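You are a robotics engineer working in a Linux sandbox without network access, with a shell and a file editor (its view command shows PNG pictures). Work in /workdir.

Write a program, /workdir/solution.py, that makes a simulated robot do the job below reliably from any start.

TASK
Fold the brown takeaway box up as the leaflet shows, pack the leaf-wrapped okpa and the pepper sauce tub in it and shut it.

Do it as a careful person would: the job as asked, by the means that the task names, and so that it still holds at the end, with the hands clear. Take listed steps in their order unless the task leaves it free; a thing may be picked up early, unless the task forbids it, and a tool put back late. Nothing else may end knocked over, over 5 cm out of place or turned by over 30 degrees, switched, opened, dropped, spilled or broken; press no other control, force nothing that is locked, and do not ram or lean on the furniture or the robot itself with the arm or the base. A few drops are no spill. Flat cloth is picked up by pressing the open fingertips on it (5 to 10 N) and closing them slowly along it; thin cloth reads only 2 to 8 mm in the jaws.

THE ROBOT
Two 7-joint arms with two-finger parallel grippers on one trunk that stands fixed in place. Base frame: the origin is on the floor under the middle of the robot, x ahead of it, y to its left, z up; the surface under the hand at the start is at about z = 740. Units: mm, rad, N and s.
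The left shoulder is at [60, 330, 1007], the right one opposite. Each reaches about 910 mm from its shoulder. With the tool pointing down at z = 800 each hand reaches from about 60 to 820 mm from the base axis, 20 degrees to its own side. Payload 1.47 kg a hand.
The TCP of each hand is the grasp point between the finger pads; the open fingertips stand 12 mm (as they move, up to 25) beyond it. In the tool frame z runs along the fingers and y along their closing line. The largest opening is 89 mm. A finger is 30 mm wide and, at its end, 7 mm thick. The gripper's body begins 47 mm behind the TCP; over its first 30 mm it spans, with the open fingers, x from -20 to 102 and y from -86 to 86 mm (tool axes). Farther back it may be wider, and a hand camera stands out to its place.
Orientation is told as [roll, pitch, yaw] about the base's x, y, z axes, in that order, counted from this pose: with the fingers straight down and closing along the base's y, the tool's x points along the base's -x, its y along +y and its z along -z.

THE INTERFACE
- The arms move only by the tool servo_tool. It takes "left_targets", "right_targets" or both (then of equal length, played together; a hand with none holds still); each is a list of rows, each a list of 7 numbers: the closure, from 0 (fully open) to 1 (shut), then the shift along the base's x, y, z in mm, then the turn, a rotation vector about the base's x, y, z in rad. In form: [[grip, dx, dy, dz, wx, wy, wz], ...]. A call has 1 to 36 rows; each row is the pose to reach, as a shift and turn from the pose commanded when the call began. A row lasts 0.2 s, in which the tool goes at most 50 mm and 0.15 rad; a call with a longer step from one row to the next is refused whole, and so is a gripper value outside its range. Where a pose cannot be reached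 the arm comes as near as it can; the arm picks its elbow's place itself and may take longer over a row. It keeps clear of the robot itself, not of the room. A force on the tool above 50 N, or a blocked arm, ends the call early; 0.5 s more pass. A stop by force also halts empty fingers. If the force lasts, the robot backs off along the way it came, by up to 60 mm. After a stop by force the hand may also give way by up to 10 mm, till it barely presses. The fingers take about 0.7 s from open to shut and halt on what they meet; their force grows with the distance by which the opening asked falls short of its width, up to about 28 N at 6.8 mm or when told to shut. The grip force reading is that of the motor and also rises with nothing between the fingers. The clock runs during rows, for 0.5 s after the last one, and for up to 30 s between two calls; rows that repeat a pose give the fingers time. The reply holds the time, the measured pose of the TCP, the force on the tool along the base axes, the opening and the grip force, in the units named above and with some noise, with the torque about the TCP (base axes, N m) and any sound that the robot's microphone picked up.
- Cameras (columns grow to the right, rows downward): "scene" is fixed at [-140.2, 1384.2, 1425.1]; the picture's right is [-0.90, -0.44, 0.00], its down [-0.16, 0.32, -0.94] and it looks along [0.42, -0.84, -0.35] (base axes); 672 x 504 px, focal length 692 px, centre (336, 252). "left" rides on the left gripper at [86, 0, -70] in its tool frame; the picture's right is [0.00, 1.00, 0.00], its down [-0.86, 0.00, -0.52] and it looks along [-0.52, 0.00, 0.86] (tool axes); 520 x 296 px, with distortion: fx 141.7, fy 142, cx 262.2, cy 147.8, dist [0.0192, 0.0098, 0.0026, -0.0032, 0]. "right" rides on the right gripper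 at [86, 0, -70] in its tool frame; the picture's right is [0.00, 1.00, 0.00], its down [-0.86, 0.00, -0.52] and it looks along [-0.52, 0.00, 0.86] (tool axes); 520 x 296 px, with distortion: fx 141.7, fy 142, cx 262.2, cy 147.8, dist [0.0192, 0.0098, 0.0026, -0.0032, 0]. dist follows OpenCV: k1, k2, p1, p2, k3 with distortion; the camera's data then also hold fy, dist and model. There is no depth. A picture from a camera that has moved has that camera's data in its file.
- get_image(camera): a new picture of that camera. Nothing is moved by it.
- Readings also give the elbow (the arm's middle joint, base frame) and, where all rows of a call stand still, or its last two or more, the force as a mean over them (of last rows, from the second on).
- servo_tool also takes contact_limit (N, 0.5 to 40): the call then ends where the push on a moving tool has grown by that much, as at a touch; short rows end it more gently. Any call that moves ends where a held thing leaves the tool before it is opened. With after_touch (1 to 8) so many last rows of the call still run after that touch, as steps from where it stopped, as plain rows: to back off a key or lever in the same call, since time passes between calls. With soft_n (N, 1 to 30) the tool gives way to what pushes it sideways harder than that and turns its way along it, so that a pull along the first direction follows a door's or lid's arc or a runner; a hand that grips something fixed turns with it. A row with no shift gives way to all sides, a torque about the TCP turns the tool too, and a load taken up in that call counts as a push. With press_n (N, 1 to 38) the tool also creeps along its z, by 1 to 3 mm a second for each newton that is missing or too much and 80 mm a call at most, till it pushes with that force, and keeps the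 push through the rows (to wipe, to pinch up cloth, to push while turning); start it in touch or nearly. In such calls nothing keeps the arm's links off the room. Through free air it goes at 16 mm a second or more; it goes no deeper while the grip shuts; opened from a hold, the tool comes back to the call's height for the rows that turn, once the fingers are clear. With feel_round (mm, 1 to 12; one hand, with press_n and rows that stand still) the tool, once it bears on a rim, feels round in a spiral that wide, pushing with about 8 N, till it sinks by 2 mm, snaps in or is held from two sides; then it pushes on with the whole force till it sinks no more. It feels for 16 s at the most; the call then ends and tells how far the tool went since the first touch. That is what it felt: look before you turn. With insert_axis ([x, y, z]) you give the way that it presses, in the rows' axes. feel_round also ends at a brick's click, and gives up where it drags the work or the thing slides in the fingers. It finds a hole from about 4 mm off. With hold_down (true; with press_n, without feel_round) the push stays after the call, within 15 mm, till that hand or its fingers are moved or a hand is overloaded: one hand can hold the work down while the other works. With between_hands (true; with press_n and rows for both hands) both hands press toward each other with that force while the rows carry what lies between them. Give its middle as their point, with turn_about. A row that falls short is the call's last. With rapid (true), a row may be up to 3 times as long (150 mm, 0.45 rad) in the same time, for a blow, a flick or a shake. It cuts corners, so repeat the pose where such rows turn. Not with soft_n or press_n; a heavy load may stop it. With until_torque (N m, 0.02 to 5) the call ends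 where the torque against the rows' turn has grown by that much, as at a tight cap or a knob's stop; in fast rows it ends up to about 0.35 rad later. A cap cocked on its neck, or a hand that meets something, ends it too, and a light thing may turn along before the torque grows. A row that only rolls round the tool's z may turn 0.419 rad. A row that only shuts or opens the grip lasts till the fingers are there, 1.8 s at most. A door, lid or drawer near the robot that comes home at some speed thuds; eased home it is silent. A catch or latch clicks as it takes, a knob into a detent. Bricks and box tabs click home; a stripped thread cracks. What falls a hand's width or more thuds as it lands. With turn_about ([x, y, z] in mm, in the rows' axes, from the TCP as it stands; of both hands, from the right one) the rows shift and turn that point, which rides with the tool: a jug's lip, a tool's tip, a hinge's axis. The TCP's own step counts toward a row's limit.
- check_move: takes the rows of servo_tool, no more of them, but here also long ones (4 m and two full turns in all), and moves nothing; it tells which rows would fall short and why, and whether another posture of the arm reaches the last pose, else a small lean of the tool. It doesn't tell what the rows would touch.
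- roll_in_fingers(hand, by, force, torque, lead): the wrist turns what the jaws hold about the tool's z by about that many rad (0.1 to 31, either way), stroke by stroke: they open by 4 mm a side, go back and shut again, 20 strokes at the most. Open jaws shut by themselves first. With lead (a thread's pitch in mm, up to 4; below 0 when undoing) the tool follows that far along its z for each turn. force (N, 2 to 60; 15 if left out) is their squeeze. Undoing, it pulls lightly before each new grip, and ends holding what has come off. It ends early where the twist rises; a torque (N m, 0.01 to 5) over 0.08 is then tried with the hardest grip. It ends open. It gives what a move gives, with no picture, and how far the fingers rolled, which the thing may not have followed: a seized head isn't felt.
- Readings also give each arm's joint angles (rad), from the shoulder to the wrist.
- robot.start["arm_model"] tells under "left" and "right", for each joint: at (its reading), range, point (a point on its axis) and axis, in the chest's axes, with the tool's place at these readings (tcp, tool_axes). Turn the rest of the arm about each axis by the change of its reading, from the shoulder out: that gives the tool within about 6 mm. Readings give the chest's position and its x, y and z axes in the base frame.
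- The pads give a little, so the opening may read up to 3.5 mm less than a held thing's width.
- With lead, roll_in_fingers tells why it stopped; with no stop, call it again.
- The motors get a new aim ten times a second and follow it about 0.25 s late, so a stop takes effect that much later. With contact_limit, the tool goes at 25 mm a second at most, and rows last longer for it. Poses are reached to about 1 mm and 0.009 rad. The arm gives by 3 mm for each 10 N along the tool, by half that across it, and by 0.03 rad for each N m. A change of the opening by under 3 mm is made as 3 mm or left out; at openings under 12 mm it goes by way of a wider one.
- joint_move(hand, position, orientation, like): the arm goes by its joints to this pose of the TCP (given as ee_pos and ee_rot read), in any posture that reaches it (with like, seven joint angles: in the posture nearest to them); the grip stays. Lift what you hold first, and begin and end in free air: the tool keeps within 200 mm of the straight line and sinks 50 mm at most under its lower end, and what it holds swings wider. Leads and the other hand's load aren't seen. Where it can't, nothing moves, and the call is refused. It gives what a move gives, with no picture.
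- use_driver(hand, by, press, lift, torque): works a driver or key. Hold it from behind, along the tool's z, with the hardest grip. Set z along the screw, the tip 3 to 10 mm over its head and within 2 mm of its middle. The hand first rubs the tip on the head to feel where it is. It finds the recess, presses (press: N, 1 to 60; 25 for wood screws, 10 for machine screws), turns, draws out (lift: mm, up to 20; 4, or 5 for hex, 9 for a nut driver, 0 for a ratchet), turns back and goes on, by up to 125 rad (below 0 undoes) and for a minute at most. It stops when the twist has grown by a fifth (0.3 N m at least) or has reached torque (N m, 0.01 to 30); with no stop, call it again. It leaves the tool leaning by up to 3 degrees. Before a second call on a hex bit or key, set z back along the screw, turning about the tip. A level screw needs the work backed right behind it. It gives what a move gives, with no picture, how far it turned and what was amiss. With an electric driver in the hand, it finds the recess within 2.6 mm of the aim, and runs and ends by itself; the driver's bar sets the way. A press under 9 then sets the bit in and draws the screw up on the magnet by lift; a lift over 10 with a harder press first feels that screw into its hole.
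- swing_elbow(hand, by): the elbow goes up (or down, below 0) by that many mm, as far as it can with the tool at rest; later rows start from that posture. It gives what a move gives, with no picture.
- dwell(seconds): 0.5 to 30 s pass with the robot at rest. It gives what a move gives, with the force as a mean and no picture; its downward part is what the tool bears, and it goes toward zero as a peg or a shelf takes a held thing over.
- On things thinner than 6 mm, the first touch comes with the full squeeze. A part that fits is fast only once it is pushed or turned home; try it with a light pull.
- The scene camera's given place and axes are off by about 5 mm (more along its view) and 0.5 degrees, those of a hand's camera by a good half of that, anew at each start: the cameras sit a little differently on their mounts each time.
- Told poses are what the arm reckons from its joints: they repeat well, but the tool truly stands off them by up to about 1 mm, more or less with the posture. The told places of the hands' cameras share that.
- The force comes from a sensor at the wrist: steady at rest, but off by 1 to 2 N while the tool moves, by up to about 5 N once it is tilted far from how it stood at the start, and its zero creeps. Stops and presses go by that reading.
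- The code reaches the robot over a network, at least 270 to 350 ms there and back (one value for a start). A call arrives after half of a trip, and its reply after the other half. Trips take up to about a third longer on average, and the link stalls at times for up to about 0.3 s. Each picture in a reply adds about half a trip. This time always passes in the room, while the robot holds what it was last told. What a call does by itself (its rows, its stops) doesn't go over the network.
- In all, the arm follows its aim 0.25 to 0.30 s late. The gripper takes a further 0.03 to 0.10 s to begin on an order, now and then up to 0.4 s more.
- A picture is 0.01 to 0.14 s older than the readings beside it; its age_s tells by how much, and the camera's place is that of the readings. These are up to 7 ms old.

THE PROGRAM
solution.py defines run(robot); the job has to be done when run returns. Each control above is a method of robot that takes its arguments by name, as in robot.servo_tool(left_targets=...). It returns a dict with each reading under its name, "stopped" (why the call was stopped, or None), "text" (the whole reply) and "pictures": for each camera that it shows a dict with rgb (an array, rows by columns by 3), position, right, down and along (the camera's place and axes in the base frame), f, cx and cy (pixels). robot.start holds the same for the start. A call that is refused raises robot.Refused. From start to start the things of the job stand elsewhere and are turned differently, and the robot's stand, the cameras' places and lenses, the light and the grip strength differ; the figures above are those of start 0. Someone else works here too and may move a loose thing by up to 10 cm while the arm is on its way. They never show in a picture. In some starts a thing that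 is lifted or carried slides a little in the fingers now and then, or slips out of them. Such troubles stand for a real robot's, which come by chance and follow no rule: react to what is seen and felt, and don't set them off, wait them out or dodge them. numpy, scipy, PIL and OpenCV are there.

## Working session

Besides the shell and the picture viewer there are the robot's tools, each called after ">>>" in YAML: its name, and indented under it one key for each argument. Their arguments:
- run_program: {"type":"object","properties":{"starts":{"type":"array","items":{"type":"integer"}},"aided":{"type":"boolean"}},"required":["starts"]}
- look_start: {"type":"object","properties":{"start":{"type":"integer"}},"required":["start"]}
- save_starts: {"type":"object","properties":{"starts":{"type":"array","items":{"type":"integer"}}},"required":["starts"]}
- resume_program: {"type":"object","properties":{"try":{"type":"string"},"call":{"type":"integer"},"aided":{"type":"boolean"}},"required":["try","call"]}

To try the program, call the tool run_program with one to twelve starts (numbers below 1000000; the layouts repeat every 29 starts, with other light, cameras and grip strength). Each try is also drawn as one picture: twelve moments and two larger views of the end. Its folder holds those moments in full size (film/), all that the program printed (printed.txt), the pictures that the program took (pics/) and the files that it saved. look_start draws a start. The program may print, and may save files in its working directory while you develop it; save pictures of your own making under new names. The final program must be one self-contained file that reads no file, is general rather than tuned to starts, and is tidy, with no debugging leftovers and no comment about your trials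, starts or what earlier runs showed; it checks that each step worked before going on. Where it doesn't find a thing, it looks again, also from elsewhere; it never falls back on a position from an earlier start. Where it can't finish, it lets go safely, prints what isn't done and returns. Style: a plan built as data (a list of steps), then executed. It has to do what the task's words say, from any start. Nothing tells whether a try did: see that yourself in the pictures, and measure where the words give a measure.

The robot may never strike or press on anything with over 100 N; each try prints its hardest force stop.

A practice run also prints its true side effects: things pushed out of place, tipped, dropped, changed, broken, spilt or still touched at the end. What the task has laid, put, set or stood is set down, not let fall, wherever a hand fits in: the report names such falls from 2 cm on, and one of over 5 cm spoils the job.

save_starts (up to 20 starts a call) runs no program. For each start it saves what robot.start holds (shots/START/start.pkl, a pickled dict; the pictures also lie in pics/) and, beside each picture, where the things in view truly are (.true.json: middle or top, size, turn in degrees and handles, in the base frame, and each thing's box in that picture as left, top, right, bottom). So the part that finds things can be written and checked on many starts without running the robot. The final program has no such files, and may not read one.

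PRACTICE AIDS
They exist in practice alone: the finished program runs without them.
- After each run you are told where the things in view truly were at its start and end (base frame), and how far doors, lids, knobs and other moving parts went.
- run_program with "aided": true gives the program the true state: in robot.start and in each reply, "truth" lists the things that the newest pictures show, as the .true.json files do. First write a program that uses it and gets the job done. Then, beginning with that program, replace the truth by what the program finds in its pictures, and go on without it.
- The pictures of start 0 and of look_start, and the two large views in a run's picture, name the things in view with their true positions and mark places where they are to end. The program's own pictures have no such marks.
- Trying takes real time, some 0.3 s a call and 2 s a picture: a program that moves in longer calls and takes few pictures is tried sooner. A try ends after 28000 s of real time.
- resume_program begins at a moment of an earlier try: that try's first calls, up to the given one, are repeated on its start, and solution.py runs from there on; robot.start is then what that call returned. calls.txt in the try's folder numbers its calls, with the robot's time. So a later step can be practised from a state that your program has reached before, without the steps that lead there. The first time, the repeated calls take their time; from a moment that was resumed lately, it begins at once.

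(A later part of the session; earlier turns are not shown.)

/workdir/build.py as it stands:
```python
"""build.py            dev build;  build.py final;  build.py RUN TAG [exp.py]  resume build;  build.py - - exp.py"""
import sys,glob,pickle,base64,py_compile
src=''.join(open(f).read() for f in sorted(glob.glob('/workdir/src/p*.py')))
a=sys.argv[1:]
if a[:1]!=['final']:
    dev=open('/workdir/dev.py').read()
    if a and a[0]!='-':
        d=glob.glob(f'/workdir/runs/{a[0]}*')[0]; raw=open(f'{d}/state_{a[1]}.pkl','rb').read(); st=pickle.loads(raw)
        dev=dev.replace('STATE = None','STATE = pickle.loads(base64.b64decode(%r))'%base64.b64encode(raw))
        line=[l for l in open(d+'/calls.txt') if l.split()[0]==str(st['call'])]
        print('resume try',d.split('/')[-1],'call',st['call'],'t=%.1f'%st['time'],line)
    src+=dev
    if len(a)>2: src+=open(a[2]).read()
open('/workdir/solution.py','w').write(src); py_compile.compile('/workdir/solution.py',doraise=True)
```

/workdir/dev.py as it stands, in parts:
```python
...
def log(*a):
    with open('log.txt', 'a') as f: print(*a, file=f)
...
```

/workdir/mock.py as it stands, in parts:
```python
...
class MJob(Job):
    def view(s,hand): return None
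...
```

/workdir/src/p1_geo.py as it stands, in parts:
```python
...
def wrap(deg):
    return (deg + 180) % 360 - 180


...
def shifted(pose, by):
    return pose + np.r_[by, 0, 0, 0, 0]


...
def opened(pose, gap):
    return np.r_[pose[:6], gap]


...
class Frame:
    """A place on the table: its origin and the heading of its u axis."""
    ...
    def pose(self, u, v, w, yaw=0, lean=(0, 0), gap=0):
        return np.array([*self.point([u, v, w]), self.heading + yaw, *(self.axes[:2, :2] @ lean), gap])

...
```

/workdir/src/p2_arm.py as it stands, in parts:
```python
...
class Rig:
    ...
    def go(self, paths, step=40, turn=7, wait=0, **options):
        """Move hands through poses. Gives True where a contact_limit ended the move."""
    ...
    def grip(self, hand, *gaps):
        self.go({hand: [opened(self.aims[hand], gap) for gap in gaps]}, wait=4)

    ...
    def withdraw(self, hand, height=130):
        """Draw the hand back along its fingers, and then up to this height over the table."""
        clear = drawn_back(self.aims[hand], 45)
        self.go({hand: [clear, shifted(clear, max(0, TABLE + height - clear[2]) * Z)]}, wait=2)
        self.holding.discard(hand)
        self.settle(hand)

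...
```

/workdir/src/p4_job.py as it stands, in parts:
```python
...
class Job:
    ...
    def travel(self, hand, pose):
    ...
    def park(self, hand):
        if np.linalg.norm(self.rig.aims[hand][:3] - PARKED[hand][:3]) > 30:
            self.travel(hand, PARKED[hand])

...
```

>>> run_program:
  starts: [0,1,4,7,11,19]
  aided: true

```text
start 0: the program ran to its end; ended at 1249 s after 529 calls; force stops 0; side effects: leaf-wrapped okpa was let fall 4 cm into its place; picture: runs/056_start0/film.png
truly, at the start (base frame, mm): brown takeaway box middle [492.0, 151.0, 741.0], turned -81.0 degrees; leaf-wrapped okpa middle [509.0, -132.0, 765.0], turned -100.0 degrees; brown takeaway box inside top [494.0, 151.0, 743.0], turned -81.0 degrees; pepper sauce tub middle [424.0, -113.0, 764.0], turned -103.0 degrees; brown takeaway box left front ear middle [373.0, 249.0, 741.0], turned to -0.0 degrees (shut 90.0, open 0.0); brown takeaway box front wall middle [392.0, 135.0, 741.0], turned to -0.0 degrees (shut 90.0, open 0.0); brown takeaway box left side middle [474.0, 266.0, 741.0], turned to 0.0 degrees (shut 90.0, open 0.0); brown takeaway box wall top middle [364.0, 130.0, 741.0], turned to -0.0 degrees (shut 90.0, open 0.0); brown takeaway box inner wall middle [336.0, 126.0, 741.0], turned to -0.0 degrees (shut 90.0, open 0.0); brown takeaway box left back ear middle [574.0, 282.0, 741.0], turned to 0.0 degrees (shut 90.0, open 0.0); brown takeaway box back wall middle [593.0, 167.0, 741.0], turned to -0.0 degrees (shut 90.0, open 0.0); brown takeaway box right front ear middle [410.0, 19.0, 741.0], turned to -0.0 degrees (shut 90.0, open 0.0); serving board middle [468.0, -123.0, 744.0], turned -103.0 degrees; brown takeaway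 box right side middle [511.0, 36.0, 741.0], turned to 0.0 degrees (shut 90.0, open 0.0); brown takeaway box right back ear middle [611.0, 52.0, 741.0], turned to 0.0 degrees (shut 90.0, open 0.0); brown takeaway box left lid wing middle [674.0, 288.0, 741.0], turned to 0.0 degrees (shut 90.0, open 0.0)
truly, at the end (base frame, mm): brown takeaway box middle [421.0, 245.0, 741.0], turned -3.0 degrees; leaf-wrapped okpa middle [527.0, -34.0, 762.0], turned -97.0 degrees; brown takeaway box inside top [421.0, 247.0, 743.0], turned -3.0 degrees; pepper sauce tub middle [424.0, -113.0, 764.0], turned -103.0 degrees; brown takeaway box lid flap middle [433.0, 462.0, 883.0], turned to 73.9 degrees (shut 90.0, open 0.0); brown takeaway box right lid wing middle [515.0, 401.0, 836.0], turned to 95.1 degrees (shut 90.0, open 0.0); brown takeaway box lid middle [431.0, 415.0, 819.0], turned to -0.7 degrees (shut 90.0, open 0.0); brown takeaway box left lid wing middle [345.0, 411.0, 836.0], turned to 96.1 degrees (shut 90.0, open 0.0); brown takeaway box right back ear middle [489.0, 317.0, 767.0], turned to 85.3 degrees (shut 90.0, open 0.0); brown takeaway box back wall middle [426.0, 341.0, 758.0], turned to 39.9 degrees (shut 90.0, open 0.0); serving board middle [468.0, -123.0, 744.0], turned -103.0 degrees; brown takeaway box left back ear middle [361.0, 323.0, 767.0], turned to 87.0 degrees (shut 90.0, open 0.0); brown takeaway box right side middle [513.0, 240.0, 767.0], turned to 88.9 degrees (shut 90.0, open 0.0); brown takeaway box left side middle [329.0, 250.0, 767.0], turned to 88.9 degrees (shut 90.0, open 0.0); brown takeaway box wall top middle [416.0, 172.0, 792.0], turned to 85.2 degrees (shut 90.0, open 0.0); brown takeaway box inner wall middle [417.0, 175.0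, 767.0], turned to 94.0 degrees (shut 90.0, open 0.0)
truly, parts that move: brown takeaway box left front ear turns from 90 (shut) to 0 (open) degrees: -0 at the start, -24.9 to 151.3 on the way, 89.6 at the end; brown takeaway box front wall turns from 90 (shut) to 0 (open) degrees: -0 at the start, -0 to 90.5 on the way, 89.4 at the end; brown takeaway box left side turns from 90 (shut) to 0 (open) degrees: 0 at the start, 0 to 145.1 on the way, 88.9 at the end; brown takeaway box wall top turns from 90 (shut) to 0 (open) degrees: -0 at the start, -0 to 87.9 on the way, 85.2 at the end; brown takeaway box inner wall turns from 90 (shut) to 0 (open) degrees: -0 at the start, -0 to 127.5 on the way, 94 at the end; brown takeaway box left back ear turns from 90 (shut) to 0 (open) degrees: 0 at the start, -24.8 to 150.4 on the way, 87 at the end; brown takeaway box back wall turns from 90 (shut) to 0 (open) degrees: -0 at the start, -0.4 to 89.8 on the way, 39.9 at the end; brown takeaway box right front ear turns from 90 (shut) to 0 (open) degrees: -0 at the start, -22.4 to 149.1 on the way, 89.6 at the end
While trying to pack the okpa: the box has moved
While trying to pack the okpa: the box is not where it should be
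While trying to pack the okpa: the box is not where it should be
While trying to pack the okpa: the okpa is not in the fingers
While trying to pack the okpa: the box is not where it should be
While trying to pack the okpa: the box is not where it should be
While trying to pack the okpa: the box is not where it should be
Not done: pack the okpa; pack the sauce tub; shut the lid
t=1248 {'BW': 40, 'FW': 89, 'IW': 94, 'LBE': 87, 'LFE': 90, 'LLW': 96, 'LS': 89, 'LF': 74, 'RBE': 85, 'RFE': 90, 'RLW': 95, 'RS': 89, 'WT': 85}

start 1: the program ran to its end; ended at 1061 s after 450 calls; force stops 0; side effects: none; picture: runs/056_start1/film.png
truly, at the start (base frame, mm): brown takeaway box middle [605.0, 177.0, 741.0], turned 31.0 degrees; leaf-wrapped okpa middle [551.0, -208.0, 765.0], turned -132.0 degrees; brown takeaway box inside top [604.0, 178.0, 743.0], turned 31.0 degrees; pepper sauce tub middle [490.0, -146.0, 764.0], turned -135.0 degrees; serving board middle [522.0, -178.0, 744.0], turned -135.0 degrees; brown takeaway box left back ear middle [452.0, 202.0, 741.0], turned to 0.0 degrees (shut 90.0, open 0.0); brown takeaway box left lid wing middle [409.0, 293.0, 741.0], turned to 0.0 degrees (shut 90.0, open 0.0); brown takeaway box left front ear middle [559.0, 28.0, 741.0], turned to -0.0 degrees (shut 90.0, open 0.0); brown takeaway box left side middle [505.0, 116.0, 741.0], turned to 0.0 degrees (shut 90.0, open 0.0); brown takeaway box back wall middle [551.0, 263.0, 741.0], turned to -0.0 degrees (shut 90.0, open 0.0); brown takeaway box lid middle [501.0, 346.0, 741.0], turned to 0.0 degrees (shut 90.0, open 0.0); brown takeaway box lid flap middle [453.0, 424.0, 741.0], turned to 0.0 degrees (shut 90.0, open 0.0); box leaflet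 middle [821.0, -198.0, 873.0], turned -106.0 degrees; brown takeaway box inner wall middle [687.0, 42.0, 741.0], turned to -0.0 degrees (shut 90.0, open 0.0); brown takeaway box wall top middle [673.0, 66.0, 741.0], turned to -0.0 degrees (shut 90.0, open 0.0); brown takeaway box right lid wing middle [590.0, 404.0, 741.0], turned to 0.0 degrees (shut 90.0, open 0.0)
truly, at the end (base frame, mm): brown takeaway box middle [493.0, 199.0, 741.0], turned -77.0 degrees; leaf-wrapped okpa middle [551.0, -208.0, 765.0], turned -132.0 degrees; brown takeaway box inside top [494.0, 200.0, 743.0], turned -77.0 degrees; pepper sauce tub middle [490.0, -146.0, 764.0], turned -135.0 degrees; brown takeaway box inner wall middle [412.0, 181.0, 798.0], turned to 45.1 degrees (shut 90.0, open 0.0); brown takeaway box wall top middle [389.0, 176.0, 784.0], turned to 56.8 degrees (shut 90.0, open 0.0); brown takeaway box right front ear middle [435.0, 120.0, 769.0], turned to 88.0 degrees (shut 90.0, open 0.0); brown takeaway box left front ear middle [406.0, 246.0, 769.0], turned to 87.7 degrees (shut 90.0, open 0.0); brown takeaway box front wall middle [403.0, 179.0, 761.0], turned to 52.1 degrees (shut 90.0, open 0.0); brown takeaway box right side middle [514.0, 108.0, 767.0], turned to 85.0 degrees (shut 90.0, open 0.0); brown takeaway box left side middle [472.0, 291.0, 767.0], turned to 84.5 degrees (shut 90.0, open 0.0); brown takeaway box right back ear middle [579.0, 152.0, 769.0], turned to 88.6 degrees (shut 90.0, open 0.0); brown takeaway box left back ear middle [551.0, 281.0, 769.0], turned to 86.5 degrees (shut 90.0, open 0.0); brown takeaway box back wall middle [592.0, 222.0, 742.0], turned to 0.0 degrees (shut 90.0, open 0.0); brown takeaway box lid middle [686.0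, 244.0, 742.0], turned to -0.0 degrees (shut 90.0, open 0.0); brown takeaway box right lid wing middle [713.0, 141.0, 742.0], turned to 0.1 degrees (shut 90.0, open 0.0)
truly, parts that move: brown takeaway box left back ear turns from 90 (shut) to 0 (open) degrees: 0 at the start, -15 to 147.9 on the way, 86.5 at the end; brown takeaway box left lid wing turns from 90 (shut) to 0 (open) degrees: 0 at the start, 0 to 0.2 on the way, 0.1 at the end; brown takeaway box left front ear turns from 90 (shut) to 0 (open) degrees: -0 at the start, -15 to 149.6 on the way, 87.7 at the end; brown takeaway box left side turns from 90 (shut) to 0 (open) degrees: 0 at the start, 0 to 141.8 on the way, 84.5 at the end; brown takeaway box back wall turns from 90 (shut) to 0 (open) degrees: -0 at the start, -0.2 to 0.3 on the way, 0 at the end; brown takeaway box lid turns from 90 (shut) to 0 (open) degrees: 0 at the start, -0.3 to 0.1 on the way, -0 at the end; brown takeaway box lid flap turns from 90 (shut) to 0 (open) degrees: 0 at the start, 0 to 0 on the way, 0 at the end; brown takeaway box inner wall turns from 90 (shut) to 0 (open) degrees: -0 at the start, -0 to 75.8 on the way, 45.1 at the end
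While trying to raise the front wall and lock it: the box is not where it should be
Not done: raise the front wall and lock it; raise the back wall; fold the left wing; fold the flap; fold the right wing; set the tray down; pack the okpa; pack the sauce tub; shut the lid
t=1061 {'FW': 52, 'IW': 45, 'LBE': 86, 'LFE': 88, 'LS': 84, 'RBE': 89, 'RFE': 88, 'RS': 85, 'WT': 57}

start 4: the program ran to its end; ended at 1079 s after 441 calls; force stops 0; side effects: none; picture: runs/056_start4/film.png
truly, at the start (base frame, mm): brown takeaway box middle [435.0, 120.0, 741.0], turned -30.0 degrees; leaf-wrapped okpa middle [437.0, -304.0, 765.0], turned -127.0 degrees; brown takeaway box inside top [436.0, 121.0, 743.0], turned -30.0 degrees; pepper sauce tub middle [370.0, -248.0, 764.0], turned -130.0 degrees; box leaflet middle [748.0, -246.0, 873.0], turned -107.0 degrees; brown takeaway box back wall middle [486.0, 208.0, 741.0], turned to -0.0 degrees (shut 90.0, open 0.0); serving board middle [405.0, -277.0, 744.0], turned -130.0 degrees; brown takeaway box left side middle [334.0, 178.0, 741.0], turned to 0.0 degrees (shut 90.0, open 0.0); brown takeaway box front wall middle [384.0, 32.0, 741.0], turned to -0.0 degrees (shut 90.0, open 0.0); brown takeaway box right side middle [536.0, 61.0, 741.0], turned to 0.0 degrees (shut 90.0, open 0.0); brown takeaway box left back ear middle [385.0, 266.0, 741.0], turned to 0.0 degrees (shut 90.0, open 0.0); brown takeaway box right back ear middle [586.0, 149.0, 741.0], turned to 0.0 degrees (shut 90.0, open 0.0); brown takeaway box wall top middle [369.0, 7.0, 741.0], turned to -0.0 degrees (shut 90.0, open 0.0); brown takeaway box left front ear middle [283.0, 90.0, 741.0], turned to -0.0 degrees (shut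 90.0, open 0.0); brown takeaway box right front ear middle [484.0, -27.0, 741.0], turned to -0.0 degrees (shut 90.0, open 0.0); brown takeaway box lid middle [534.0, 291.0, 741.0], turned to 0.0 degrees (shut 90.0, open 0.0)
truly, at the end (base frame, mm): brown takeaway box back wall middle [446.0, 188.0, 767.0], turned to 87.4 degrees (shut 90.0, open 0.0); brown takeaway box lid middle [440.0, 118.0, 792.0], turned to 91.8 degrees (shut 90.0, open 0.0); brown takeaway box wall top middle [432.0, 37.0, 792.0], turned to 81.5 degrees (shut 90.0, open 0.0); brown takeaway box front wall middle [432.0, 34.0, 767.0], turned to 89.5 degrees (shut 90.0, open 0.0); brown takeaway box lid flap middle [433.0, 46.0, 773.0], turned to 87.8 degrees (shut 90.0, open 0.0); brown takeaway box inner wall middle [433.0, 41.0, 768.0], turned to 97.6 degrees (shut 90.0, open 0.0); brown takeaway box left lid wing middle [355.0, 122.0, 773.0], turned to 95.8 degrees (shut 90.0, open 0.0); brown takeaway box right side middle [530.0, 102.0, 767.0], turned to 89.4 degrees (shut 90.0, open 0.0); brown takeaway box left side middle [348.0, 119.0, 767.0], turned to 89.4 degrees (shut 90.0, open 0.0); serving board middle [405.0, -277.0, 744.0], turned -130.0 degrees; box leaflet middle [748.0, -246.0, 873.0], turned -107.0 degrees
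truly, parts that move: brown takeaway box back wall turns from 90 (shut) to 0 (open) degrees: -0 at the start, -0.6 to 90.5 on the way, 87.4 at the end; brown takeaway box left side turns from 90 (shut) to 0 (open) degrees: 0 at the start, 0 to 144.1 on the way, 89.4 at the end; brown takeaway box front wall turns from 90 (shut) to 0 (open) degrees: -0 at the start, -0 to 90.5 on the way, 89.5 at the end; brown takeaway box right side turns from 90 (shut) to 0 (open) degrees: 0 at the start, 0 to 140.1 on the way, 89.4 at the end; brown takeaway box left back ear turns from 90 (shut) to 0 (open) degrees: 0 at the start, -22.1 to 147.9 on the way, 89.4 at the end; brown takeaway box right back ear turns from 90 (shut) to 0 (open) degrees: 0 at the start, -11.5 to 148.1 on the way, 89.4 at the end; brown takeaway box wall top turns from 90 (shut) to 0 (open) degrees: -0 at the start, -0 to 82.5 on the way, 81.5 at the end; brown takeaway box left front ear turns from 90 (shut) to 0 (open) degrees: -0 at the start, -22.2 to 150.1 on the way, 89.6 at the end
While trying to pack the okpa: the box is not where it should be
t=1079 {'BW': 87, 'FW': 90, 'IW': 98, 'LBE': 89, 'LFE': 90, 'LLW': 96, 'LS': 89, 'L': 92, 'LF': 88, 'RBE': 89, 'RFE': 90, 'RLW': 94, 'RS': 89, 'WT': 82}

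start 7: the program ran to its end; ended at 1031 s after 424 calls; force stops 0; side effects: none; picture: runs/056_start7/film.png
truly, at the start (base frame, mm): brown takeaway box middle [480.0, 283.0, 741.0], turned -10.0 degrees; leaf-wrapped okpa middle [323.0, -125.0, 765.0], turned 91.0 degrees; brown takeaway box inside top [481.0, 284.0, 743.0], turned -10.0 degrees; pepper sauce tub middle [410.0, -128.0, 764.0], turned 88.0 degrees; brown takeaway box back wall middle [499.0, 383.0, 741.0], turned to -0.0 degrees (shut 90.0, open 0.0); brown takeaway box lid middle [516.0, 478.0, 741.0], turned to 0.0 degrees (shut 90.0, open 0.0); brown takeaway box left back ear middle [384.0, 403.0, 741.0], turned to 0.0 degrees (shut 90.0, open 0.0); brown takeaway box left lid wing middle [413.0, 500.0, 741.0], turned to 0.0 degrees (shut 90.0, open 0.0); box leaflet middle [664.0, -104.0, 873.0], turned -111.0 degrees; brown takeaway box right lid wing middle [621.0, 461.0, 741.0], turned to 0.0 degrees (shut 90.0, open 0.0); brown takeaway box right back ear middle [613.0, 361.0, 741.0], turned to 0.0 degrees (shut 90.0, open 0.0); brown takeaway box lid flap middle [533.0, 568.0, 741.0], turned to 0.0 degrees (shut 90.0, open 0.0); serving board middle [365.0, -127.0, 744.0], turned 88.0 degrees; brown takeaway box left side middle [366.0, 304.0, 741.0], turned to 0.0 degrees (shut 90.0, open 0.0); brown takeaway box right side middle [595.0, 261.0, 741.0], turned to 0.0 degrees (shut 90.0, open 0.0); brown takeaway box inner wall middle [452.0, 127.0, 741.0], turned to -0.0 degrees (shut 90.0, open 0.0)
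truly, at the end (base frame, mm): brown takeaway box wall top middle [432.0, 31.0, 792.0], turned to 85.5 degrees (shut 90.0, open 0.0); brown takeaway box back wall middle [446.0, 182.0, 767.0], turned to 87.5 degrees (shut 90.0, open 0.0); brown takeaway box front wall middle [432.0, 28.0, 767.0], turned to 89.4 degrees (shut 90.0, open 0.0); brown takeaway box lid middle [439.0, 112.0, 791.0], turned to 92.8 degrees (shut 90.0, open 0.0); brown takeaway box inner wall middle [432.0, 35.0, 767.0], turned to 93.7 degrees (shut 90.0, open 0.0); brown takeaway box lid flap middle [433.0, 40.0, 770.0], turned to 86.9 degrees (shut 90.0, open 0.0); serving board middle [365.0, -127.0, 744.0], turned 88.0 degrees; brown takeaway box left lid wing middle [354.0, 117.0, 772.0], turned to 95.6 degrees (shut 90.0, open 0.0); brown takeaway box left side middle [347.0, 113.0, 767.0], turned to 89.5 degrees (shut 90.0, open 0.0); brown takeaway box right side middle [530.0, 96.0, 767.0], turned to 89.5 degrees (shut 90.0, open 0.0); box leaflet middle [655.0, -143.0, 873.0], turned -108.0 degrees
truly, parts that move: brown takeaway box back wall turns from 90 (shut) to 0 (open) degrees: -0 at the start, -0.4 to 90.5 on the way, 87.5 at the end; brown takeaway box lid turns from 90 (shut) to 0 (open) degrees: 0 at the start, -0.6 to 92.8 on the way, 92.8 at the end; brown takeaway box left back ear turns from 90 (shut) to 0 (open) degrees: 0 at the start, -25.5 to 149.2 on the way, 89.4 at the end; brown takeaway box left lid wing turns from 90 (shut) to 0 (open) degrees: 0 at the start, 0 to 160.4 on the way, 95.6 at the end; brown takeaway box right lid wing turns from 90 (shut) to 0 (open) degrees: 0 at the start, 0 to 158.7 on the way, 94.5 at the end; brown takeaway box right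 back ear turns from 90 (shut) to 0 (open) degrees: 0 at the start, -11.9 to 151 on the way, 89.4 at the end; brown takeaway box lid flap turns from 90 (shut) to 0 (open) degrees: 0 at the start, 0 to 127.6 on the way, 86.9 at the end; brown takeaway box left side turns from 90 (shut) to 0 (open) degrees: 0 at the start, 0 to 145.3 on the way, 89.5 at the end
While trying to pack the okpa: the okpa is not in the fingers
The hands may not be clear: stopped in row 3 (right hand): the arm was blocked (forearm on something outside); the commanded pose is now the measured one
t=1031 {'BW': 88, 'FW': 89, 'IW': 94, 'LBE': 89, 'LFE': 90, 'LLW': 96, 'LS': 90, 'L': 93, 'LF': 87, 'RBE': 89, 'RFE': 90, 'RLW': 94, 'RS': 90, 'WT': 86}

start 11: the program ran to its end; ended at 1106 s after 451 calls; force stops 0; side effects: none; picture: runs/056_start11/film.png
truly, at the start (base frame, mm): brown takeaway box middle [401.0, 245.0, 741.0], turned -94.0 degrees; leaf-wrapped okpa middle [271.0, -49.0, 765.0], turned 116.0 degrees; brown takeaway box inside top [402.0, 245.0, 743.0], turned -94.0 degrees; pepper sauce tub middle [352.0, -15.0, 764.0], turned 113.0 degrees; brown takeaway box left side middle [408.0, 361.0, 741.0], turned to 0.0 degrees (shut 90.0, open 0.0); brown takeaway box left back ear middle [509.0, 355.0, 741.0], turned to 0.0 degrees (shut 90.0, open 0.0); box leaflet middle [590.0, -181.0, 873.0], turned -91.0 degrees; brown takeaway box left front ear middle [306.0, 368.0, 741.0], turned to -0.0 degrees (shut 90.0, open 0.0); brown takeaway box left lid wing middle [609.0, 338.0, 741.0], turned to 0.0 degrees (shut 90.0, open 0.0); brown takeaway box back wall middle [502.0, 238.0, 741.0], turned to -0.0 degrees (shut 90.0, open 0.0); serving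 board middle [310.0, -32.0, 744.0], turned 113.0 degrees; brown takeaway box right back ear middle [494.0, 122.0, 741.0], turned to 0.0 degrees (shut 90.0, open 0.0); brown takeaway box right side middle [393.0, 129.0, 741.0], turned to 0.0 degrees (shut 90.0, open 0.0); brown takeaway box lid middle [599.0, 232.0, 741.0], turned to 0.0 degrees (shut 90.0, open 0.0); brown takeaway box front wall middle [299.0, 251.0, 741.0], turned to -0.0 degrees (shut 90.0, open 0.0); brown takeaway box right lid wing middle [595.0, 126.0, 741.0], turned to 0.0 degrees (shut 90.0, open 0.0)
truly, at the end (base frame, mm): brown takeaway box middle [561.0, 202.0, 741.0], turned 11.0 degrees; leaf-wrapped okpa middle [287.0, -82.0, 765.0], turned 117.0 degrees; brown takeaway box inside top [561.0, 203.0, 743.0], turned 11.0 degrees; pepper sauce tub middle [352.0, -15.0, 764.0], turned 113.0 degrees; brown takeaway box left front ear middle [513.0, 118.0, 767.0], turned to 89.7 degrees (shut 90.0, open 0.0); brown takeaway box wall top middle [575.0, 130.0, 792.0], turned to 84.7 degrees (shut 90.0, open 0.0); brown takeaway box left side middle [471.0, 185.0, 767.0], turned to 88.9 degrees (shut 90.0, open 0.0); brown takeaway box inner wall middle [574.0, 133.0, 768.0], turned to 94.5 degrees (shut 90.0, open 0.0); brown takeaway box front wall middle [575.0, 126.0, 767.0], turned to 89.4 degrees (shut 90.0, open 0.0); brown takeaway box left back ear middle [484.0, 264.0, 767.0], turned to 86.9 degrees (shut 90.0, open 0.0); serving board middle [310.0, -32.0, 744.0], turned 113.0 degrees; brown takeaway box left lid wing middle [447.0, 348.0, 833.0], turned to 94.1 degrees (shut 90.0, open 0.0); brown takeaway box back wall middle [543.0, 297.0, 757.0], turned to 37.9 degrees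 (shut 90.0, open 0.0); brown takeaway box right side middle [651.0, 219.0, 767.0], turned to 88.9 degrees (shut 90.0, open 0.0); brown takeaway box right back ear middle [610.0, 287.0, 767.0], turned to 86.0 degrees (shut 90.0, open 0.0); brown takeaway box lid middle [529.0, 372.0, 815.0], turned to -0.8 degrees (shut 90.0, open 0.0)
truly, parts that move: brown takeaway box left side turns from 90 (shut) to 0 (open) degrees: 0 at the start, 0 to 143.5 on the way, 88.9 at the end; brown takeaway box left back ear turns from 90 (shut) to 0 (open) degrees: 0 at the start, -20.4 to 150.4 on the way, 86.9 at the end; brown takeaway box left front ear turns from 90 (shut) to 0 (open) degrees: -0 at the start, -20.5 to 152.1 on the way, 89.7 at the end; brown takeaway box left lid wing turns from 90 (shut) to 0 (open) degrees: 0 at the start, 0 to 158.2 on the way, 94.1 at the end; brown takeaway box back wall turns from 90 (shut) to 0 (open) degrees: -0 at the start, -0.4 to 88.6 on the way, 37.9 at the end; brown takeaway box right back ear turns from 90 (shut) to 0 (open) degrees: 0 at the start, -18.9 to 150 on the way, 86 at the end; brown takeaway box right side turns from 90 (shut) to 0 (open) degrees: 0 at the start, 0 to 142.9 on the way, 88.9 at the end; brown takeaway box lid turns from 90 (shut) to 0 (open) degrees: 0 at the start, -0.9 to 0.6 on the way, -0.8 at the end
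While trying to pack the okpa: the box is not where it should be
While trying to pack the okpa: stopped in row 4 (right hand): the arm was blocked (forearm on something outside); the commanded pose is now the measured one
While trying to pack the okpa: the box is not where it should be
While trying to pack the okpa: stopped in row 4 (right hand): the arm was blocked (forearm on something outside); the commanded pose is now the measured one
While trying to pack the okpa: stopped in row 6 (right hand): the arm was blocked (forearm on something outside); the commanded pose is now the measured one
While trying to pack the okpa: stopped in row 3 (right hand): the arm was blocked (forearm on something outside); the commanded pose is now the measured one
Not done: pack the okpa; pack the sauce tub; shut the lid
t=1105 {'BW': 38, 'FW': 89, 'IW': 94, 'LBE': 87, 'LFE': 90, 'LLW': 94, 'LS': 89, 'LF': 72, 'RBE': 86, 'RFE': 90, 'RLW': 96, 'RS': 89, 'WT': 85}

start 19: the program ran to its end; ended at 1076 s after 433 calls; force stops 0; side effects: none; picture: runs/056_start19/film.png
truly, at the start (base frame, mm): brown takeaway box middle [362.0, 29.0, 741.0], turned -95.0 degrees; leaf-wrapped okpa middle [396.0, -279.0, 765.0], turned -123.0 degrees; brown takeaway box inside top [364.0, 29.0, 743.0], turned -95.0 degrees; pepper sauce tub middle [325.0, -228.0, 764.0], turned -126.0 degrees; serving board middle [362.0, -254.0, 744.0], turned -126.0 degrees; box leaflet middle [691.0, -359.0, 873.0], turned -92.0 degrees; brown takeaway box left back ear middle [473.0, 136.0, 741.0], turned to 0.0 degrees (shut 90.0, open 0.0); brown takeaway box back wall middle [464.0, 20.0, 741.0], turned to -0.0 degrees (shut 90.0, open 0.0); brown takeaway box left lid wing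 middle [572.0, 117.0, 741.0], turned to 0.0 degrees (shut 90.0, open 0.0); brown takeaway box lid middle [560.0, 12.0, 741.0], turned to 0.0 degrees (shut 90.0, open 0.0); brown takeaway box left side middle [372.0, 145.0, 741.0], turned to 0.0 degrees (shut 90.0, open 0.0); brown takeaway box lid flap middle [652.0, 4.0, 741.0], turned to 0.0 degrees (shut 90.0, open 0.0); brown takeaway box right lid wing middle [554.0, -94.0, 741.0], turned to 0.0 degrees (shut 90.0, open 0.0); brown takeaway box right back ear middle [453.0, -96.0, 741.0], turned to 0.0 degrees (shut 90.0, open 0.0); brown takeaway box right side middle [352.0, -87.0, 741.0], turned to 0.0 degrees (shut 90.0, open 0.0); brown takeaway box left front ear middle [270.0, 154.0, 741.0], turned to -0.0 degrees (shut 90.0, open 0.0)
truly, at the end (base frame, mm): brown takeaway box back wall middle [446.0, 186.0, 767.0], turned to 87.3 degrees (shut 90.0, open 0.0); brown takeaway box lid middle [440.0, 116.0, 794.0], turned to 90.4 degrees (shut 90.0, open 0.0); brown takeaway box wall top middle [432.0, 36.0, 792.0], turned to 78.8 degrees (shut 90.0, open 0.0); brown takeaway box lid flap middle [433.0, 44.0, 777.0], turned to 88.9 degrees (shut 90.0, open 0.0); brown takeaway box front wall middle [432.0, 32.0, 767.0], turned to 89.5 degrees (shut 90.0, open 0.0); brown takeaway box left lid wing middle [354.0, 120.0, 775.0], turned to 94.7 degrees (shut 90.0, open 0.0); brown takeaway box right side middle [531.0, 100.0, 767.0], turned to 89.3 degrees (shut 90.0, open 0.0); brown takeaway box left side middle [348.0, 117.0, 767.0], turned to 89.3 degrees (shut 90.0, open 0.0); serving board middle [362.0, -254.0, 744.0], turned -126.0 degrees; box leaflet middle [691.0, -359.0, 873.0], turned -92.0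 degrees
truly, parts that move: brown takeaway box left back ear turns from 90 (shut) to 0 (open) degrees: 0 at the start, -25.9 to 151.9 on the way, 89.4 at the end; brown takeaway box back wall turns from 90 (shut) to 0 (open) degrees: -0 at the start, -0.1 to 90.5 on the way, 87.3 at the end; brown takeaway box left lid wing turns from 90 (shut) to 0 (open) degrees: 0 at the start, 0 to 159.2 on the way, 94.7 at the end; brown takeaway box lid turns from 90 (shut) to 0 (open) degrees: 0 at the start, -0.5 to 90.5 on the way, 90.4 at the end; brown takeaway box left side turns from 90 (shut) to 0 (open) degrees: 0 at the start, 0 to 145.5 on the way, 89.3 at the end; brown takeaway box lid flap turns from 90 (shut) to 0 (open) degrees: 0 at the start, 0 to 125.6 on the way, 88.9 at the end; brown takeaway box right lid wing turns from 90 (shut) to 0 (open) degrees: 0 at the start, 0 to 159.7 on the way, 95.1 at the end; brown takeaway box right back ear turns from 90 (shut) to 0 (open) degrees: 0 at the start, -16.5 to 150.2 on the way, 89.4 at the end
While trying to pack the okpa: the box is not where it should be
t=1076 {'BW': 87, 'FW': 90, 'IW': 100, 'LBE': 89, 'LFE': 90, 'LLW': 95, 'LS': 89, 'L': 90, 'LF': 89, 'RBE': 89, 'RFE': 90, 'RLW': 95, 'RS': 89, 'WT': 79}
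```

```bash
cd /workdir; ./S 6; grep -E "ELBOW|leant" runs/056_*/log.txt | cut -c1-170 | sed 's/runs.056_//; s/.log.txt//' | head -40
```

```text
## /workdir/runs/056_start0/
0[25] 0[54] 1[96] 2[126] 3[160] 4[209] 5[231] 6[258] 7[295] 8[326] 9[337]    FAILED the box has moved
9[360]    FAILED the box is not where it should be
   FAILED the box is not where it should be
   FAILED the box is not where it should be
9[396]    FAILED the box is not where it should be
   FAILED the box is not where it should be
   FAILED the box is not where it should be
   FAILED the box is not where it should be
   FAILED the box is not where it should be
9[445]    FAILED the okpa is not in the fingers
   FAILED the okpa is not in the fingers
9[476]    FAILED the box is not where it should be
   FAILED the box is not where it should be
   FAILED the box is not where it should be
   FAILED the box is not where it should be
   FAILED the box is not where it should be
   FAILED the box is not where it should be
   FAILED the box is not where it should be
   FAILED the box is not where it should be
   FAILED the box is not where it should be
   FAILED the box is not where it should be
   FAILED the box is not where it should be
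== end call 529 t=1248
BW=40 FW=89 IW=94 LBE=87 LFE=90 LLW=96 LS=89 LF=74 RBE=85 RFE=90 RLW=95 RS=89 WT=85}
## /workdir/runs/056_start1/
0[23] 0[59]    FAILED the box is not where it should be
1[104]    FAILED the box is not where it should be
2[136]    FAILED the box is not where it should be
3[171]    FAILED the box is not where it should be
3[207]    FAILED the box is not where it should be
3[253] 3[302] 3[350]    FAILED the box is not where it should be
3[400] == end call 450 t=1061
FW=52 IW=45 LBE=86 LFE=88 LS=84 RBE=89 RFE=88 RS=85 WT=57}
## /workdir/runs/056_start11/
0[25] 0[54] 1[87] 2[117] 3[159] 4[209] 5[231] 6[271] 7[310] 8[341] 9[361]    FAILED the box is not where it should be
   FAILED stopped in row 4 (right hand): the arm was blocked (forearm on something outside); the commanded pose is now the measured one
   FAILED the box is not where it should be
9[386]    FAILED the box is not where it should be
   FAILED stopped in row 4 (right hand): the arm was blocked (forearm on something outside); the commanded pose is now the measured one
9[418]    FAILED the box is not where it should be
   FAILED stopped in row 6 (right hand): the arm was blocked (forearm on something outside); the commanded pose is now the measured one
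   FAILED stopped in row 3 (right hand): the arm was blocked (forearm on something outside); the commanded pose is now the measured one
== end call 451 t=1105
BW=38 FW=89 IW=94 LBE=87 LFE=90 LLW=94 LS=89 LF=72 RBE=86 RFE=90 RLW=96 RS=89 WT=85}
## /workdir/runs/056_start19/
0[22] 0[51] 1[93] 2[123] 3[156] 4[205] 5[227] 6[257] 7[295] 8[325] 9[336]    FAILED the box is not where it should be
   FAILED the box is not where it should be
9[361] 10[392] 11[411] == end call 433 t=1076
BW=87 FW=90 IW=100 LBE=89 LFE=90 LLW=95 LS=89 L=90 LF=89 RBE=89 RFE=90 RLW=95 RS=89 WT=79}
## /workdir/runs/056_start4/
0[22] 0[58] 1[97] 2[127] 3[161] 4[212] 5[234] 6[263] 7[301] 8[332] 9[343]    FAILED the box is not where it should be
   FAILED the box is not where it should be
   FAILED the box is not where it should be
9[370] 10[401] 11[420] == end call 441 t=1079
BW=87 FW=90 IW=98 LBE=89 LFE=90 LLW=96 LS=89 L=92 LF=88 RBE=89 RFE=90 RLW=94 RS=89 WT=82}
## /workdir/runs/056_start7/
0[22] 0[52] 1[90] 2[120] 3[154] 4[203] 5[225] 6[257] 7[297] 8[328] 9[339]    FAILED the okpa is not in the fingers
   FAILED the okpa is not in the fingers
9[362] 10[384] 11[403]    FAILED stopped in row 3 (right hand): the arm was blocked (forearm on something outside); the commanded pose is now the measured one
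== end call 424 t=1031
BW=88 FW=89 IW=94 LBE=89 LFE=90 LLW=96 LS=90 L=93 LF=87 RBE=89 RFE=90 RLW=94 RS=90 WT=86}
start0:9 J r:-110,-236,280.9 g89 ELBOW-381 j[-1.6  0.3  2.3  2.  -0.2  1.3 -0.8]
start0:202 s r:-69,-33,109.5 g18 ELBOW-401 WT=86
start0:203 s l:45,3,113.6 g0 ELBOW-401
start1:243 s r:-72,-15,46.1 g18 F2,2,3 ELBOW-378 IW=69 WT=91 box=488,196,14,t0 j[-0.3  1.2  1.1  2.1 -0.5  0.1 -1. ] stopped in row 4 (right hand): the h
start1:244 s r:-68,-19,125.8 g18 ELBOW-395 FW=51 IW=45 LFE=88 LS=85 RFE=88 RS=85 WT=56
start1:245 s l:50,6,114.4 g0 ELBOW-395 box=488,200,13,t0
start1:294 s r:-72,-40,53.6 g32 F1,-0,3 ELBOW-401 FW=87 IW=62 WT=80 j[-0.4  1.2  1.2  2.1 -0.5  0.2 -1.1] stopped in row 3 (right hand): the held thing l
start1:295 s r:-72,-33,128.5 g32 ELBOW-410 FW=52 IW=45 LS=85 RS=85 WT=57
start1:296 s l:48,1,114.0 g0 ELBOW-410
start1:342 s r:-72,-38,53.6 g30 F2,0,2 ELBOW-401 IW=62 WT=80 j[-0.4  1.2  1.2  2.1 -0.5  0.2 -1.1] stopped in row 3 (right hand): the held thing left the
start1:343 s r:-71,-33,129.1 g30 ELBOW-410 FW=52 IW=45 LS=85 RS=85 WT=57
start1:344 s l:48,3,114.7 g0 ELBOW-410
start1:390 s r:-79,-37,81.3 g30 ELBOW-407 FW=52 IW=45 LS=85 RS=85 WT=57 j[-0.5  1.2  1.2  2.1 -0.5  0.3 -1. ] stopped in row 4 (right hand): the held thi
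start1:391 s r:-71,-33,130.0 g30 ELBOW-410
start1:392 s l:49,3,114.5 g0 ELBOW-410
start1:441 s r:-77,-36,61.7 g30 ELBOW-402 FW=80 IW=52 WT=69 j[-0.4  1.2  1.2  2.1 -0.5  0.3 -1.1] stopped in row 3 (right hand): the held thing left the 
start1:442 s r:-71,-32,129.4 g30 ELBOW-410 FW=52 IW=45 LS=85 RS=85 WT=57
start1:443 s l:49,3,114.6 g0 ELBOW-410
start11:9 J r:43,-343,279.9 g89 ELBOW-379 j[-1.6  0.3  2.3  2.  -0.2  1.3 -0.8]
start11:202 s r:-70,-35,106.6 g18 ELBOW-382 FW=89 WT=85
start11:203 s l:47,2,115.1 g0 ELBOW-382 box=488,226,9,t0
start11:380 s r:-213,286,130.6 g61 ELBOW-408
start11:381 s r:-199,287,170.7 g61 ELBOW-410 j[ 1.8 -0.4 -0.7  2.5 -0.4  1.   2.4] the right forearm leant on something, up to 62 N stopped in row 4 (rig
start11:382 J l:-43,68,157.9 g0 ELBOW-410 j[-1.   0.4  1.6  2.1 -0.5  1.1  2.4]
start11:383 s l:-42,67,169.7 g88 F0,2,0 ELBOW-410
start11:385 J l:-27,82,169.5 g88 F1,2,1 ELBOW-410 j[-1.1  0.5  1.7  2.2 -0.5  1.1  0.9]
start11:387 J l:4,96,138.2 g88 ELBOW-410 j[-1.3  0.5  1.8  2.3 -0.6  1.   2.5]
start11:388 s l:4,96,127.4 g44 ELBOW-410
start11:390 s l:1,92,17.5 g44 ELBOW-410
start11:391 s l:1,92,17.8 g3 ELBOW-410
start11:392 s l:2,92,18.9 g3 ELBOW-410 box=480,147,95,t1
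start11:393 s l:2,92,19.3 g24 ELBOW-410
start11:394 s l:3,93,130.6 g24 ELBOW-410
start11:396 J l:321,-28,279.2 g24 ELBOW-410 j[-2.   0.5  1.9  1.9 -0.5  1.4  0.1]
start11:397 s l:320,-29,280.0 g0 ELBOW-410
start11:414 s r:-177,359,130.3 g61 ELBOW-409
start11:415 s r:-163,358,168.7 g61 ELBOW-410 j[ 1.7 -0.4 -0.7  2.5 -0.3  1.   2.4] the right forearm leant on something, up to 63 N stopped in row 4 (rig
start11:416 J l:-48,110,157.4 g0 ELBOW-410 j[-1.   0.4  1.6  2.1 -0.5  1.1  2.5]
start11:417 s l:-48,110,170.2 g89 ELBOW-410
start11:419 J l:1,97,138.4 g89 F0,2,1 ELBOW-410 j[-1.2  0.4  1.6  2.3 -0.6  1.   2.6]
```

```bash
cd /workdir && cat > P <<'E'
#!/bin/bash
# P run_start from to
awk -v a=$2 -v b=$3 '/^[0-9]+ /{n=$1} n>=a && n<=b' /workdir/runs/$1/log.txt | sed -E "s/ j\[[^]]*\]//; s/ \{.*//; s/stopped in row [0-9]+ \([a-z]+ hand\): //; s/the force on the tool changed by as much.*/TOUCH/; s/the held thing left the.*/LEFT/; s/the arm was blocked.*/BLOCKED/" | cut -c1-${4:-120}
E
chmod +x P; ./P 056_start0 337 400 | grep -v "^ *[0-9]* J l" 
```

```text
339 s l:368,-10,279.2 g0
340 J r:-229,-51,178.0 g0
341 s r:-228,-50,190.2 g89
   food okpa [ 509.7 -133.7   79.4] ([509.0, -132.0, 765.0], -100.0, 1)
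343 J r:-231,-92,130.8 g89
344 s r:-230,-92,125.6 g72
   food okpa [ 508.8 -133.7   80.2] ([509.0, -132.0, 765.0], -100.0, 1)
346 J r:-230,-91,62.0 g72
   food okpa [ 509.1 -133.7   80.1] ([509.0, -132.0, 765.0], -100.0, 1)
348 s r:-231,-92,61.9 g72
349 s r:-231,-93,9.1 g72 ROOM-9 TOUCH
350 s r:-230,-91,13.6 g50 ROOM-4
351 s r:-103,-24,77.7 g50 F-0,-0,-2 box=427,239,84,t0 OK=-102,-27,75,y92,t49
   fit r err -133.6,-24.8,1.0 share 0.0 doubt 100.0 
   fit r err 1.1,-0.2,0.4 share 0.51 doubt 1.1 
   fit r err 64.3,0.3,3.1 share 0.21 doubt 19.5 
   FAILED the box has moved
353 s r:-362,-120,78.3 g50 F0,0,-2 OK=-356,-119,76,y176,t49
354 s r:-362,-120,60.0 g50 F-0,-0,-2 OK=-356,-119,58,y176,t47 TOUCH
355 s r:-361,-120,60.4 g61 OK=-334,-121,25,y176,t1
356 s r:-362,-120,130.0 g61
357 s r:-361,-120,175.4 g61
359 s l:-14,-1,170.0 g89
   fit l err -0.3,1.1,-0.2 share 0.98 doubt 1.0 
== step 9 pack the okpa call 360 t=877
   chose [440. 110.  85.] Pack{'hand': 'right', 'yaw': 90} room 15 0.0s
   chose via [433. 174.  84.] Pinch{'hand': 'left', 'side': 'left', 'yaw': 180} room 15 0.0s
362 s l:-0,97,127.5 g44
   fit l err 1.1,1.0,-0.2 share 0.97 doubt 0.7 
364 s l:2,93,17.4 g44
365 s l:1,92,18.1 g3 F-1,1,2
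366 s l:1,92,19.0 g3 box=440,109,85,t0
367 s l:1,92,18.8 g24
368 s l:1,93,130.1 g24
   fit l err 0.3,1.2,0.1 share 0.97 doubt 0.7 
371 s l:363,-9,279.7 g0
372 J r:-234,-49,180.8 g61
373 s r:-233,-48,190.6 g89
   food okpa [ 513.8 -106.4   79.4] ([513.0, -106.0, 765.0], -100.0, 1)
375 J r:-209,-92,130.2 g89
376 s r:-208,-93,125.7 g72
   food okpa [ 513.2 -107.2   80.3] ([513.0, -106.0, 765.0], -100.0, 1)
378 J r:-210,-91,62.1 g72
   food okpa [ 513.7 -106.7   80. ] ([513.0, -106.0, 765.0], -100.0, 1)
380 s r:-208,-92,62.3 g72
381 s r:-208,-93,9.0 g72 ROOM-8 TOUCH
382 s r:-208,-91,13.9 g50 ROOM-3
383 s r:-103,-24,78.5 g50 F-1,-0,-2 BW=40 box=430,245,83,t0 OK=-102,-27,76,y93,t48
   fit r err -134.4,-1.1,4.3 share 0.0 doubt 105.3 
   fit r err 0.3,-0.4,-0.1 share 0.49 doubt 0.8 
   fit r err 50.9,4.2,1.0 share 0.0 doubt 100.0 
   FAILED the box is not where it should be
385 s r:-339,-126,78.6 g50 OK=-334,-125,76,y177,t47
386 s r:-339,-125,58.1 g50 F-0,0,-2 OK=-334,-124,56,y177,t44 TOUCH
387 s r:-338,-126,58.5 g61 OK=-324,-126,25,y177,t1
388 s r:-339,-125,130.5 g61
389 s r:-338,-125,175.5 g61
391 s l:-148,-26,170.7 g89
   fit l err -113.4,-22.6,2.8 share 0.0 doubt 103.8 
   fit l err 21.5,0.4,-2.6 share 0.28 doubt 71.6 
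   fit l err 33.6,7.4,2.0 share 0.06 doubt 75.4 
   FAILED the box is not where it should be
   fit ll err -105.1,-16.1,2.2 share 0.01 doubt 60.5 
   fit ll err 29.6,13.7,5.2 share 0.01 doubt 100.0 
   fit ll err 12.3,0.2,-0.2 share 0.38 doubt 1.3 
   FAILED the box is not where it should be
   fit lll err -102.8,-14.1,2.9 share 0.06 doubt 8.6 
   fit lll err 0.4,0.1,-0.3 share 0.95 doubt 0.4 
== step 9 pack the okpa call 396 t=956
   chose [440. 110.  85.] Pack{'hand': 'right', 'yaw': 90} room 15 0.0s
   chose via [435. 178.  84.] Pinch{'hand': 'left', 'side': 'left', 'yaw': 180} room 15 0.0s
398 s l:1,96,127.1 g44
   fit l err 0.4,0.1,-0.3 share 0.83 doubt 0.9 
400 s l:1,92,17.3 g44
```

```bash
cd /workdir && ./P 056_start4 343 392 | grep -E "fit|FAIL|box=|OK=|chose|TOUCH"; echo; ./P 056_start7 339 362; echo; ./P 056_start7 420 424;  echo; ./P 056_start11 361 386 | grep -E "fit|FAIL|box=|OK=|chose|TOUCH"
```

```text
355 s r:-404,-41,9.0 g72 ROOM-9 TOUCH
357 s r:-100,-10,78.0 g50 F0,-0,-2 box=454,231,78,t0 OK=-100,-13,79,y96,t42
   fit r err -143.9,-4.2,0.0 share 0.04 doubt 75.1 
   fit r err -6.0,1.5,-3.7 share 0.22 doubt 8.0 
   fit r err 75.9,-3.7,-0.8 share 0.22 doubt 16.1 
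   FAILED the box is not where it should be
359 s r:-528,-94,78.3 g50 F0,-0,-2 OK=-523,-94,79,y155,t41
360 s r:-528,-94,15.6 g50 ROOM-2 OK=-525,-94,25,y154,t1 TOUCH
   fit l err -129.4,-12.9,6.3 share 0.0 doubt 100.0 
   fit l err 55.4,-1.3,0.5 share 0.32 doubt 20.8 
   fit l err 34.9,-0.4,1.9 share 0.27 doubt 61.2 
   FAILED the box is not where it should be
   fit ll err -141.7,2.5,-1.6 share 0.01 doubt 87.2 
   fit ll err 0.6,11.2,-0.1 share 0.62 doubt 2.2 
   fit ll err 30.3,4.0,1.1 share 0.1 doubt 5.2 
   FAILED the box is not where it should be
   fit lll err -143.8,-16.0,3.2 share 0.03 doubt 19.5 
   fit lll err 1.3,-2.0,-0.0 share 0.97 doubt 0.4 
   chose [440. 110.  85.] Pack{'hand': 'right', 'yaw': 90} room 15 0.0s
   chose via [448. 171.  81.] Pinch{'hand': 'left', 'side': 'left', 'yaw': 180} room 15 0.0s
   fit l err 0.8,-1.7,-0.1 share 0.94 doubt 0.7 
376 s l:1,92,19.1 g3 box=439,108,85,t1
   fit l err 0.0,-1.6,-0.2 share 0.96 doubt 0.7 
391 s r:-410,-36,8.6 g72 ROOM-9 TOUCH

340 J l:367,-9,292.4 g89
341 s l:366,-9,280.0 g0
342 J r:-240,54,177.8 g0
343 s r:-239,54,189.7 g89
   food okpa [ 321.5 -126.7   92.4] ([323.0, -125.0, 765.0], 91.0, 1)
345 J r:-242,96,131.2 g89
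346 s r:-243,97,125.1 g72
   food okpa [ 322.3 -126.5   92. ] ([323.0, -125.0, 765.0], 91.0, 1)
348 J r:-242,96,61.7 g72
   food okpa [ 322.6 -126.2   91.5] ([323.0, -125.0, 765.0], 91.0, 1)
350 s r:-241,95,61.8 g72
351 s r:-240,95,9.2 g72 ROOM-6 TOUCH
352 s r:-242,96,13.9 g50 ROOM-3
353 s r:-209,84,78.4 g49 OK=-251,94,24,y5,t1 LEFT
354 s r:29,-1,77.5 g49
   FAILED the okpa is not in the fingers
   FAILED the okpa is not in the fingers
355 s r:29,-1,77.6 g61
356 s r:30,-0,130.0 g61
357 s r:29,-0,174.7 g61
358 J r:-274,-35,293.9 g61
359 s r:-274,-35,290.2 g0
360 J l:-16,-1,157.8 g0
361 s l:-16,-0,170.2 g89
   fit l err -0.2,-0.3,0.2 share 0.99 doubt 0.8 
== step 9 pack the okpa call 362 t=875
   chose [439. 106.  85.] Pack{'hand': 'right', 'yaw': 90} room 15 0.0s

420 s l:50,1,130.6 g75 ELBOW-376
421 J l:116,0,164.9 g75 ELBOW-376
422 s l:115,1,169.7 g89 ELBOW-376
   fit l err -2.8,-1.3,-0.3 share 0.96 doubt 0.4  L 88/93
424 s r:-169,1,140.4 g50 ELBOW-394 the right forearm leant on something, up to 39 N BLOCKED
   FAILED BLOCKED
== end call 424 t=1031

373 s r:-184,220,9.2 g72 ROOM-9 TOUCH
375 s r:3,67,78.1 g50 F0,-0,-2 box=545,179,93,t0 OK=3,64,81,y90,t25
   fit r err -26.8,50.8,1.8 share 0.08 doubt 70.9 
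   fit r err -0.5,8.9,-2.9 share 0.33 doubt 13.8 
   fit r err 342.2,139.6,-142.2 share 0.12 doubt 45.4 
   FAILED the box is not where it should be
377 s r:-212,285,78.5 g50 F0,-1,-2 OK=-214,284,81,y22,t27
378 s r:-212,285,15.8 g50 ROOM-2 OK=-214,284,26,y23,t2 TOUCH
   FAILED BLOCKED
   fit l err -27.5,70.2,-0.0 share 0.01 doubt 100.1 
   fit l err 3.6,-27.9,0.5 share 0.33 doubt 78.6 
   fit l err 3.7,-28.1,0.5 share 0.29 doubt 79.4 
   FAILED the box is not where it should be
   fit ll err -27.5,70.2,-0.0 share 0.0 doubt 100.1 
   fit ll err 3.2,-0.2,-0.3 share 0.97 doubt 1.6 
   chose [480. 150.  95.] Pack{'hand': 'right', 'yaw': 90} room 15 0.3s
   chose via [513. 166.  94.] Pinch{'hand': 'left', 'side': 'left', 'yaw': 180} room 15 0.0s
```

```bash
cd /workdir && cat > x1.py <<'E'
def experiment(job):
    rig=job.rig
    def ok():
        job.view('right'); return PX.T['leaf-wrapped okpa']
    job.park('left')
    for squeeze,off,dw in ((48.5,0,5),(48.5,3,5),(47.5,0,5),(47.5,3,5),(46,3,5),(46,8,5)):
        t=ok(); F=Frame(*t['centre'][:2],t['yaw'])
        p=F.pose(off,0,70,0 if abs(wrap(F.heading+90))<90 else 180,gap=72)
        job.travel('right',p); p=shifted(p,(9+dw-70)*Z)
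        rig.go({'right':p},step=15,wait=2)
        rig.go({'right':[opened(p,g) for g in (64,58,54,squeeze)]},wait=4); f0=rig.reading['right_finger_force']
        rig.go({'right':shifted(rig.aims['right'],60*Z)},step=20,wait=8); t=ok()
        log('EXP',squeeze,off,'gap',rig.reading['right_finger_gap'],'force',f0,rig.reading['right_finger_force'],'tilt',t['tilt'],t['size'],{k:v for k,v in t.items() if k not in('name','centre','yaw','tilt','size','box')},rig.reading['right_ft_torque'])
        rig.go({'right':opened(p,squeeze)},step=5,wait=2); rig.grip('right',72); rig.withdraw('right',70)
E
python3 build.py 056_start0 9 x1.py
```

```text
resume try 056_start0 call 476 t=1132.5 ['476 1132.8 s get_image\n']
```

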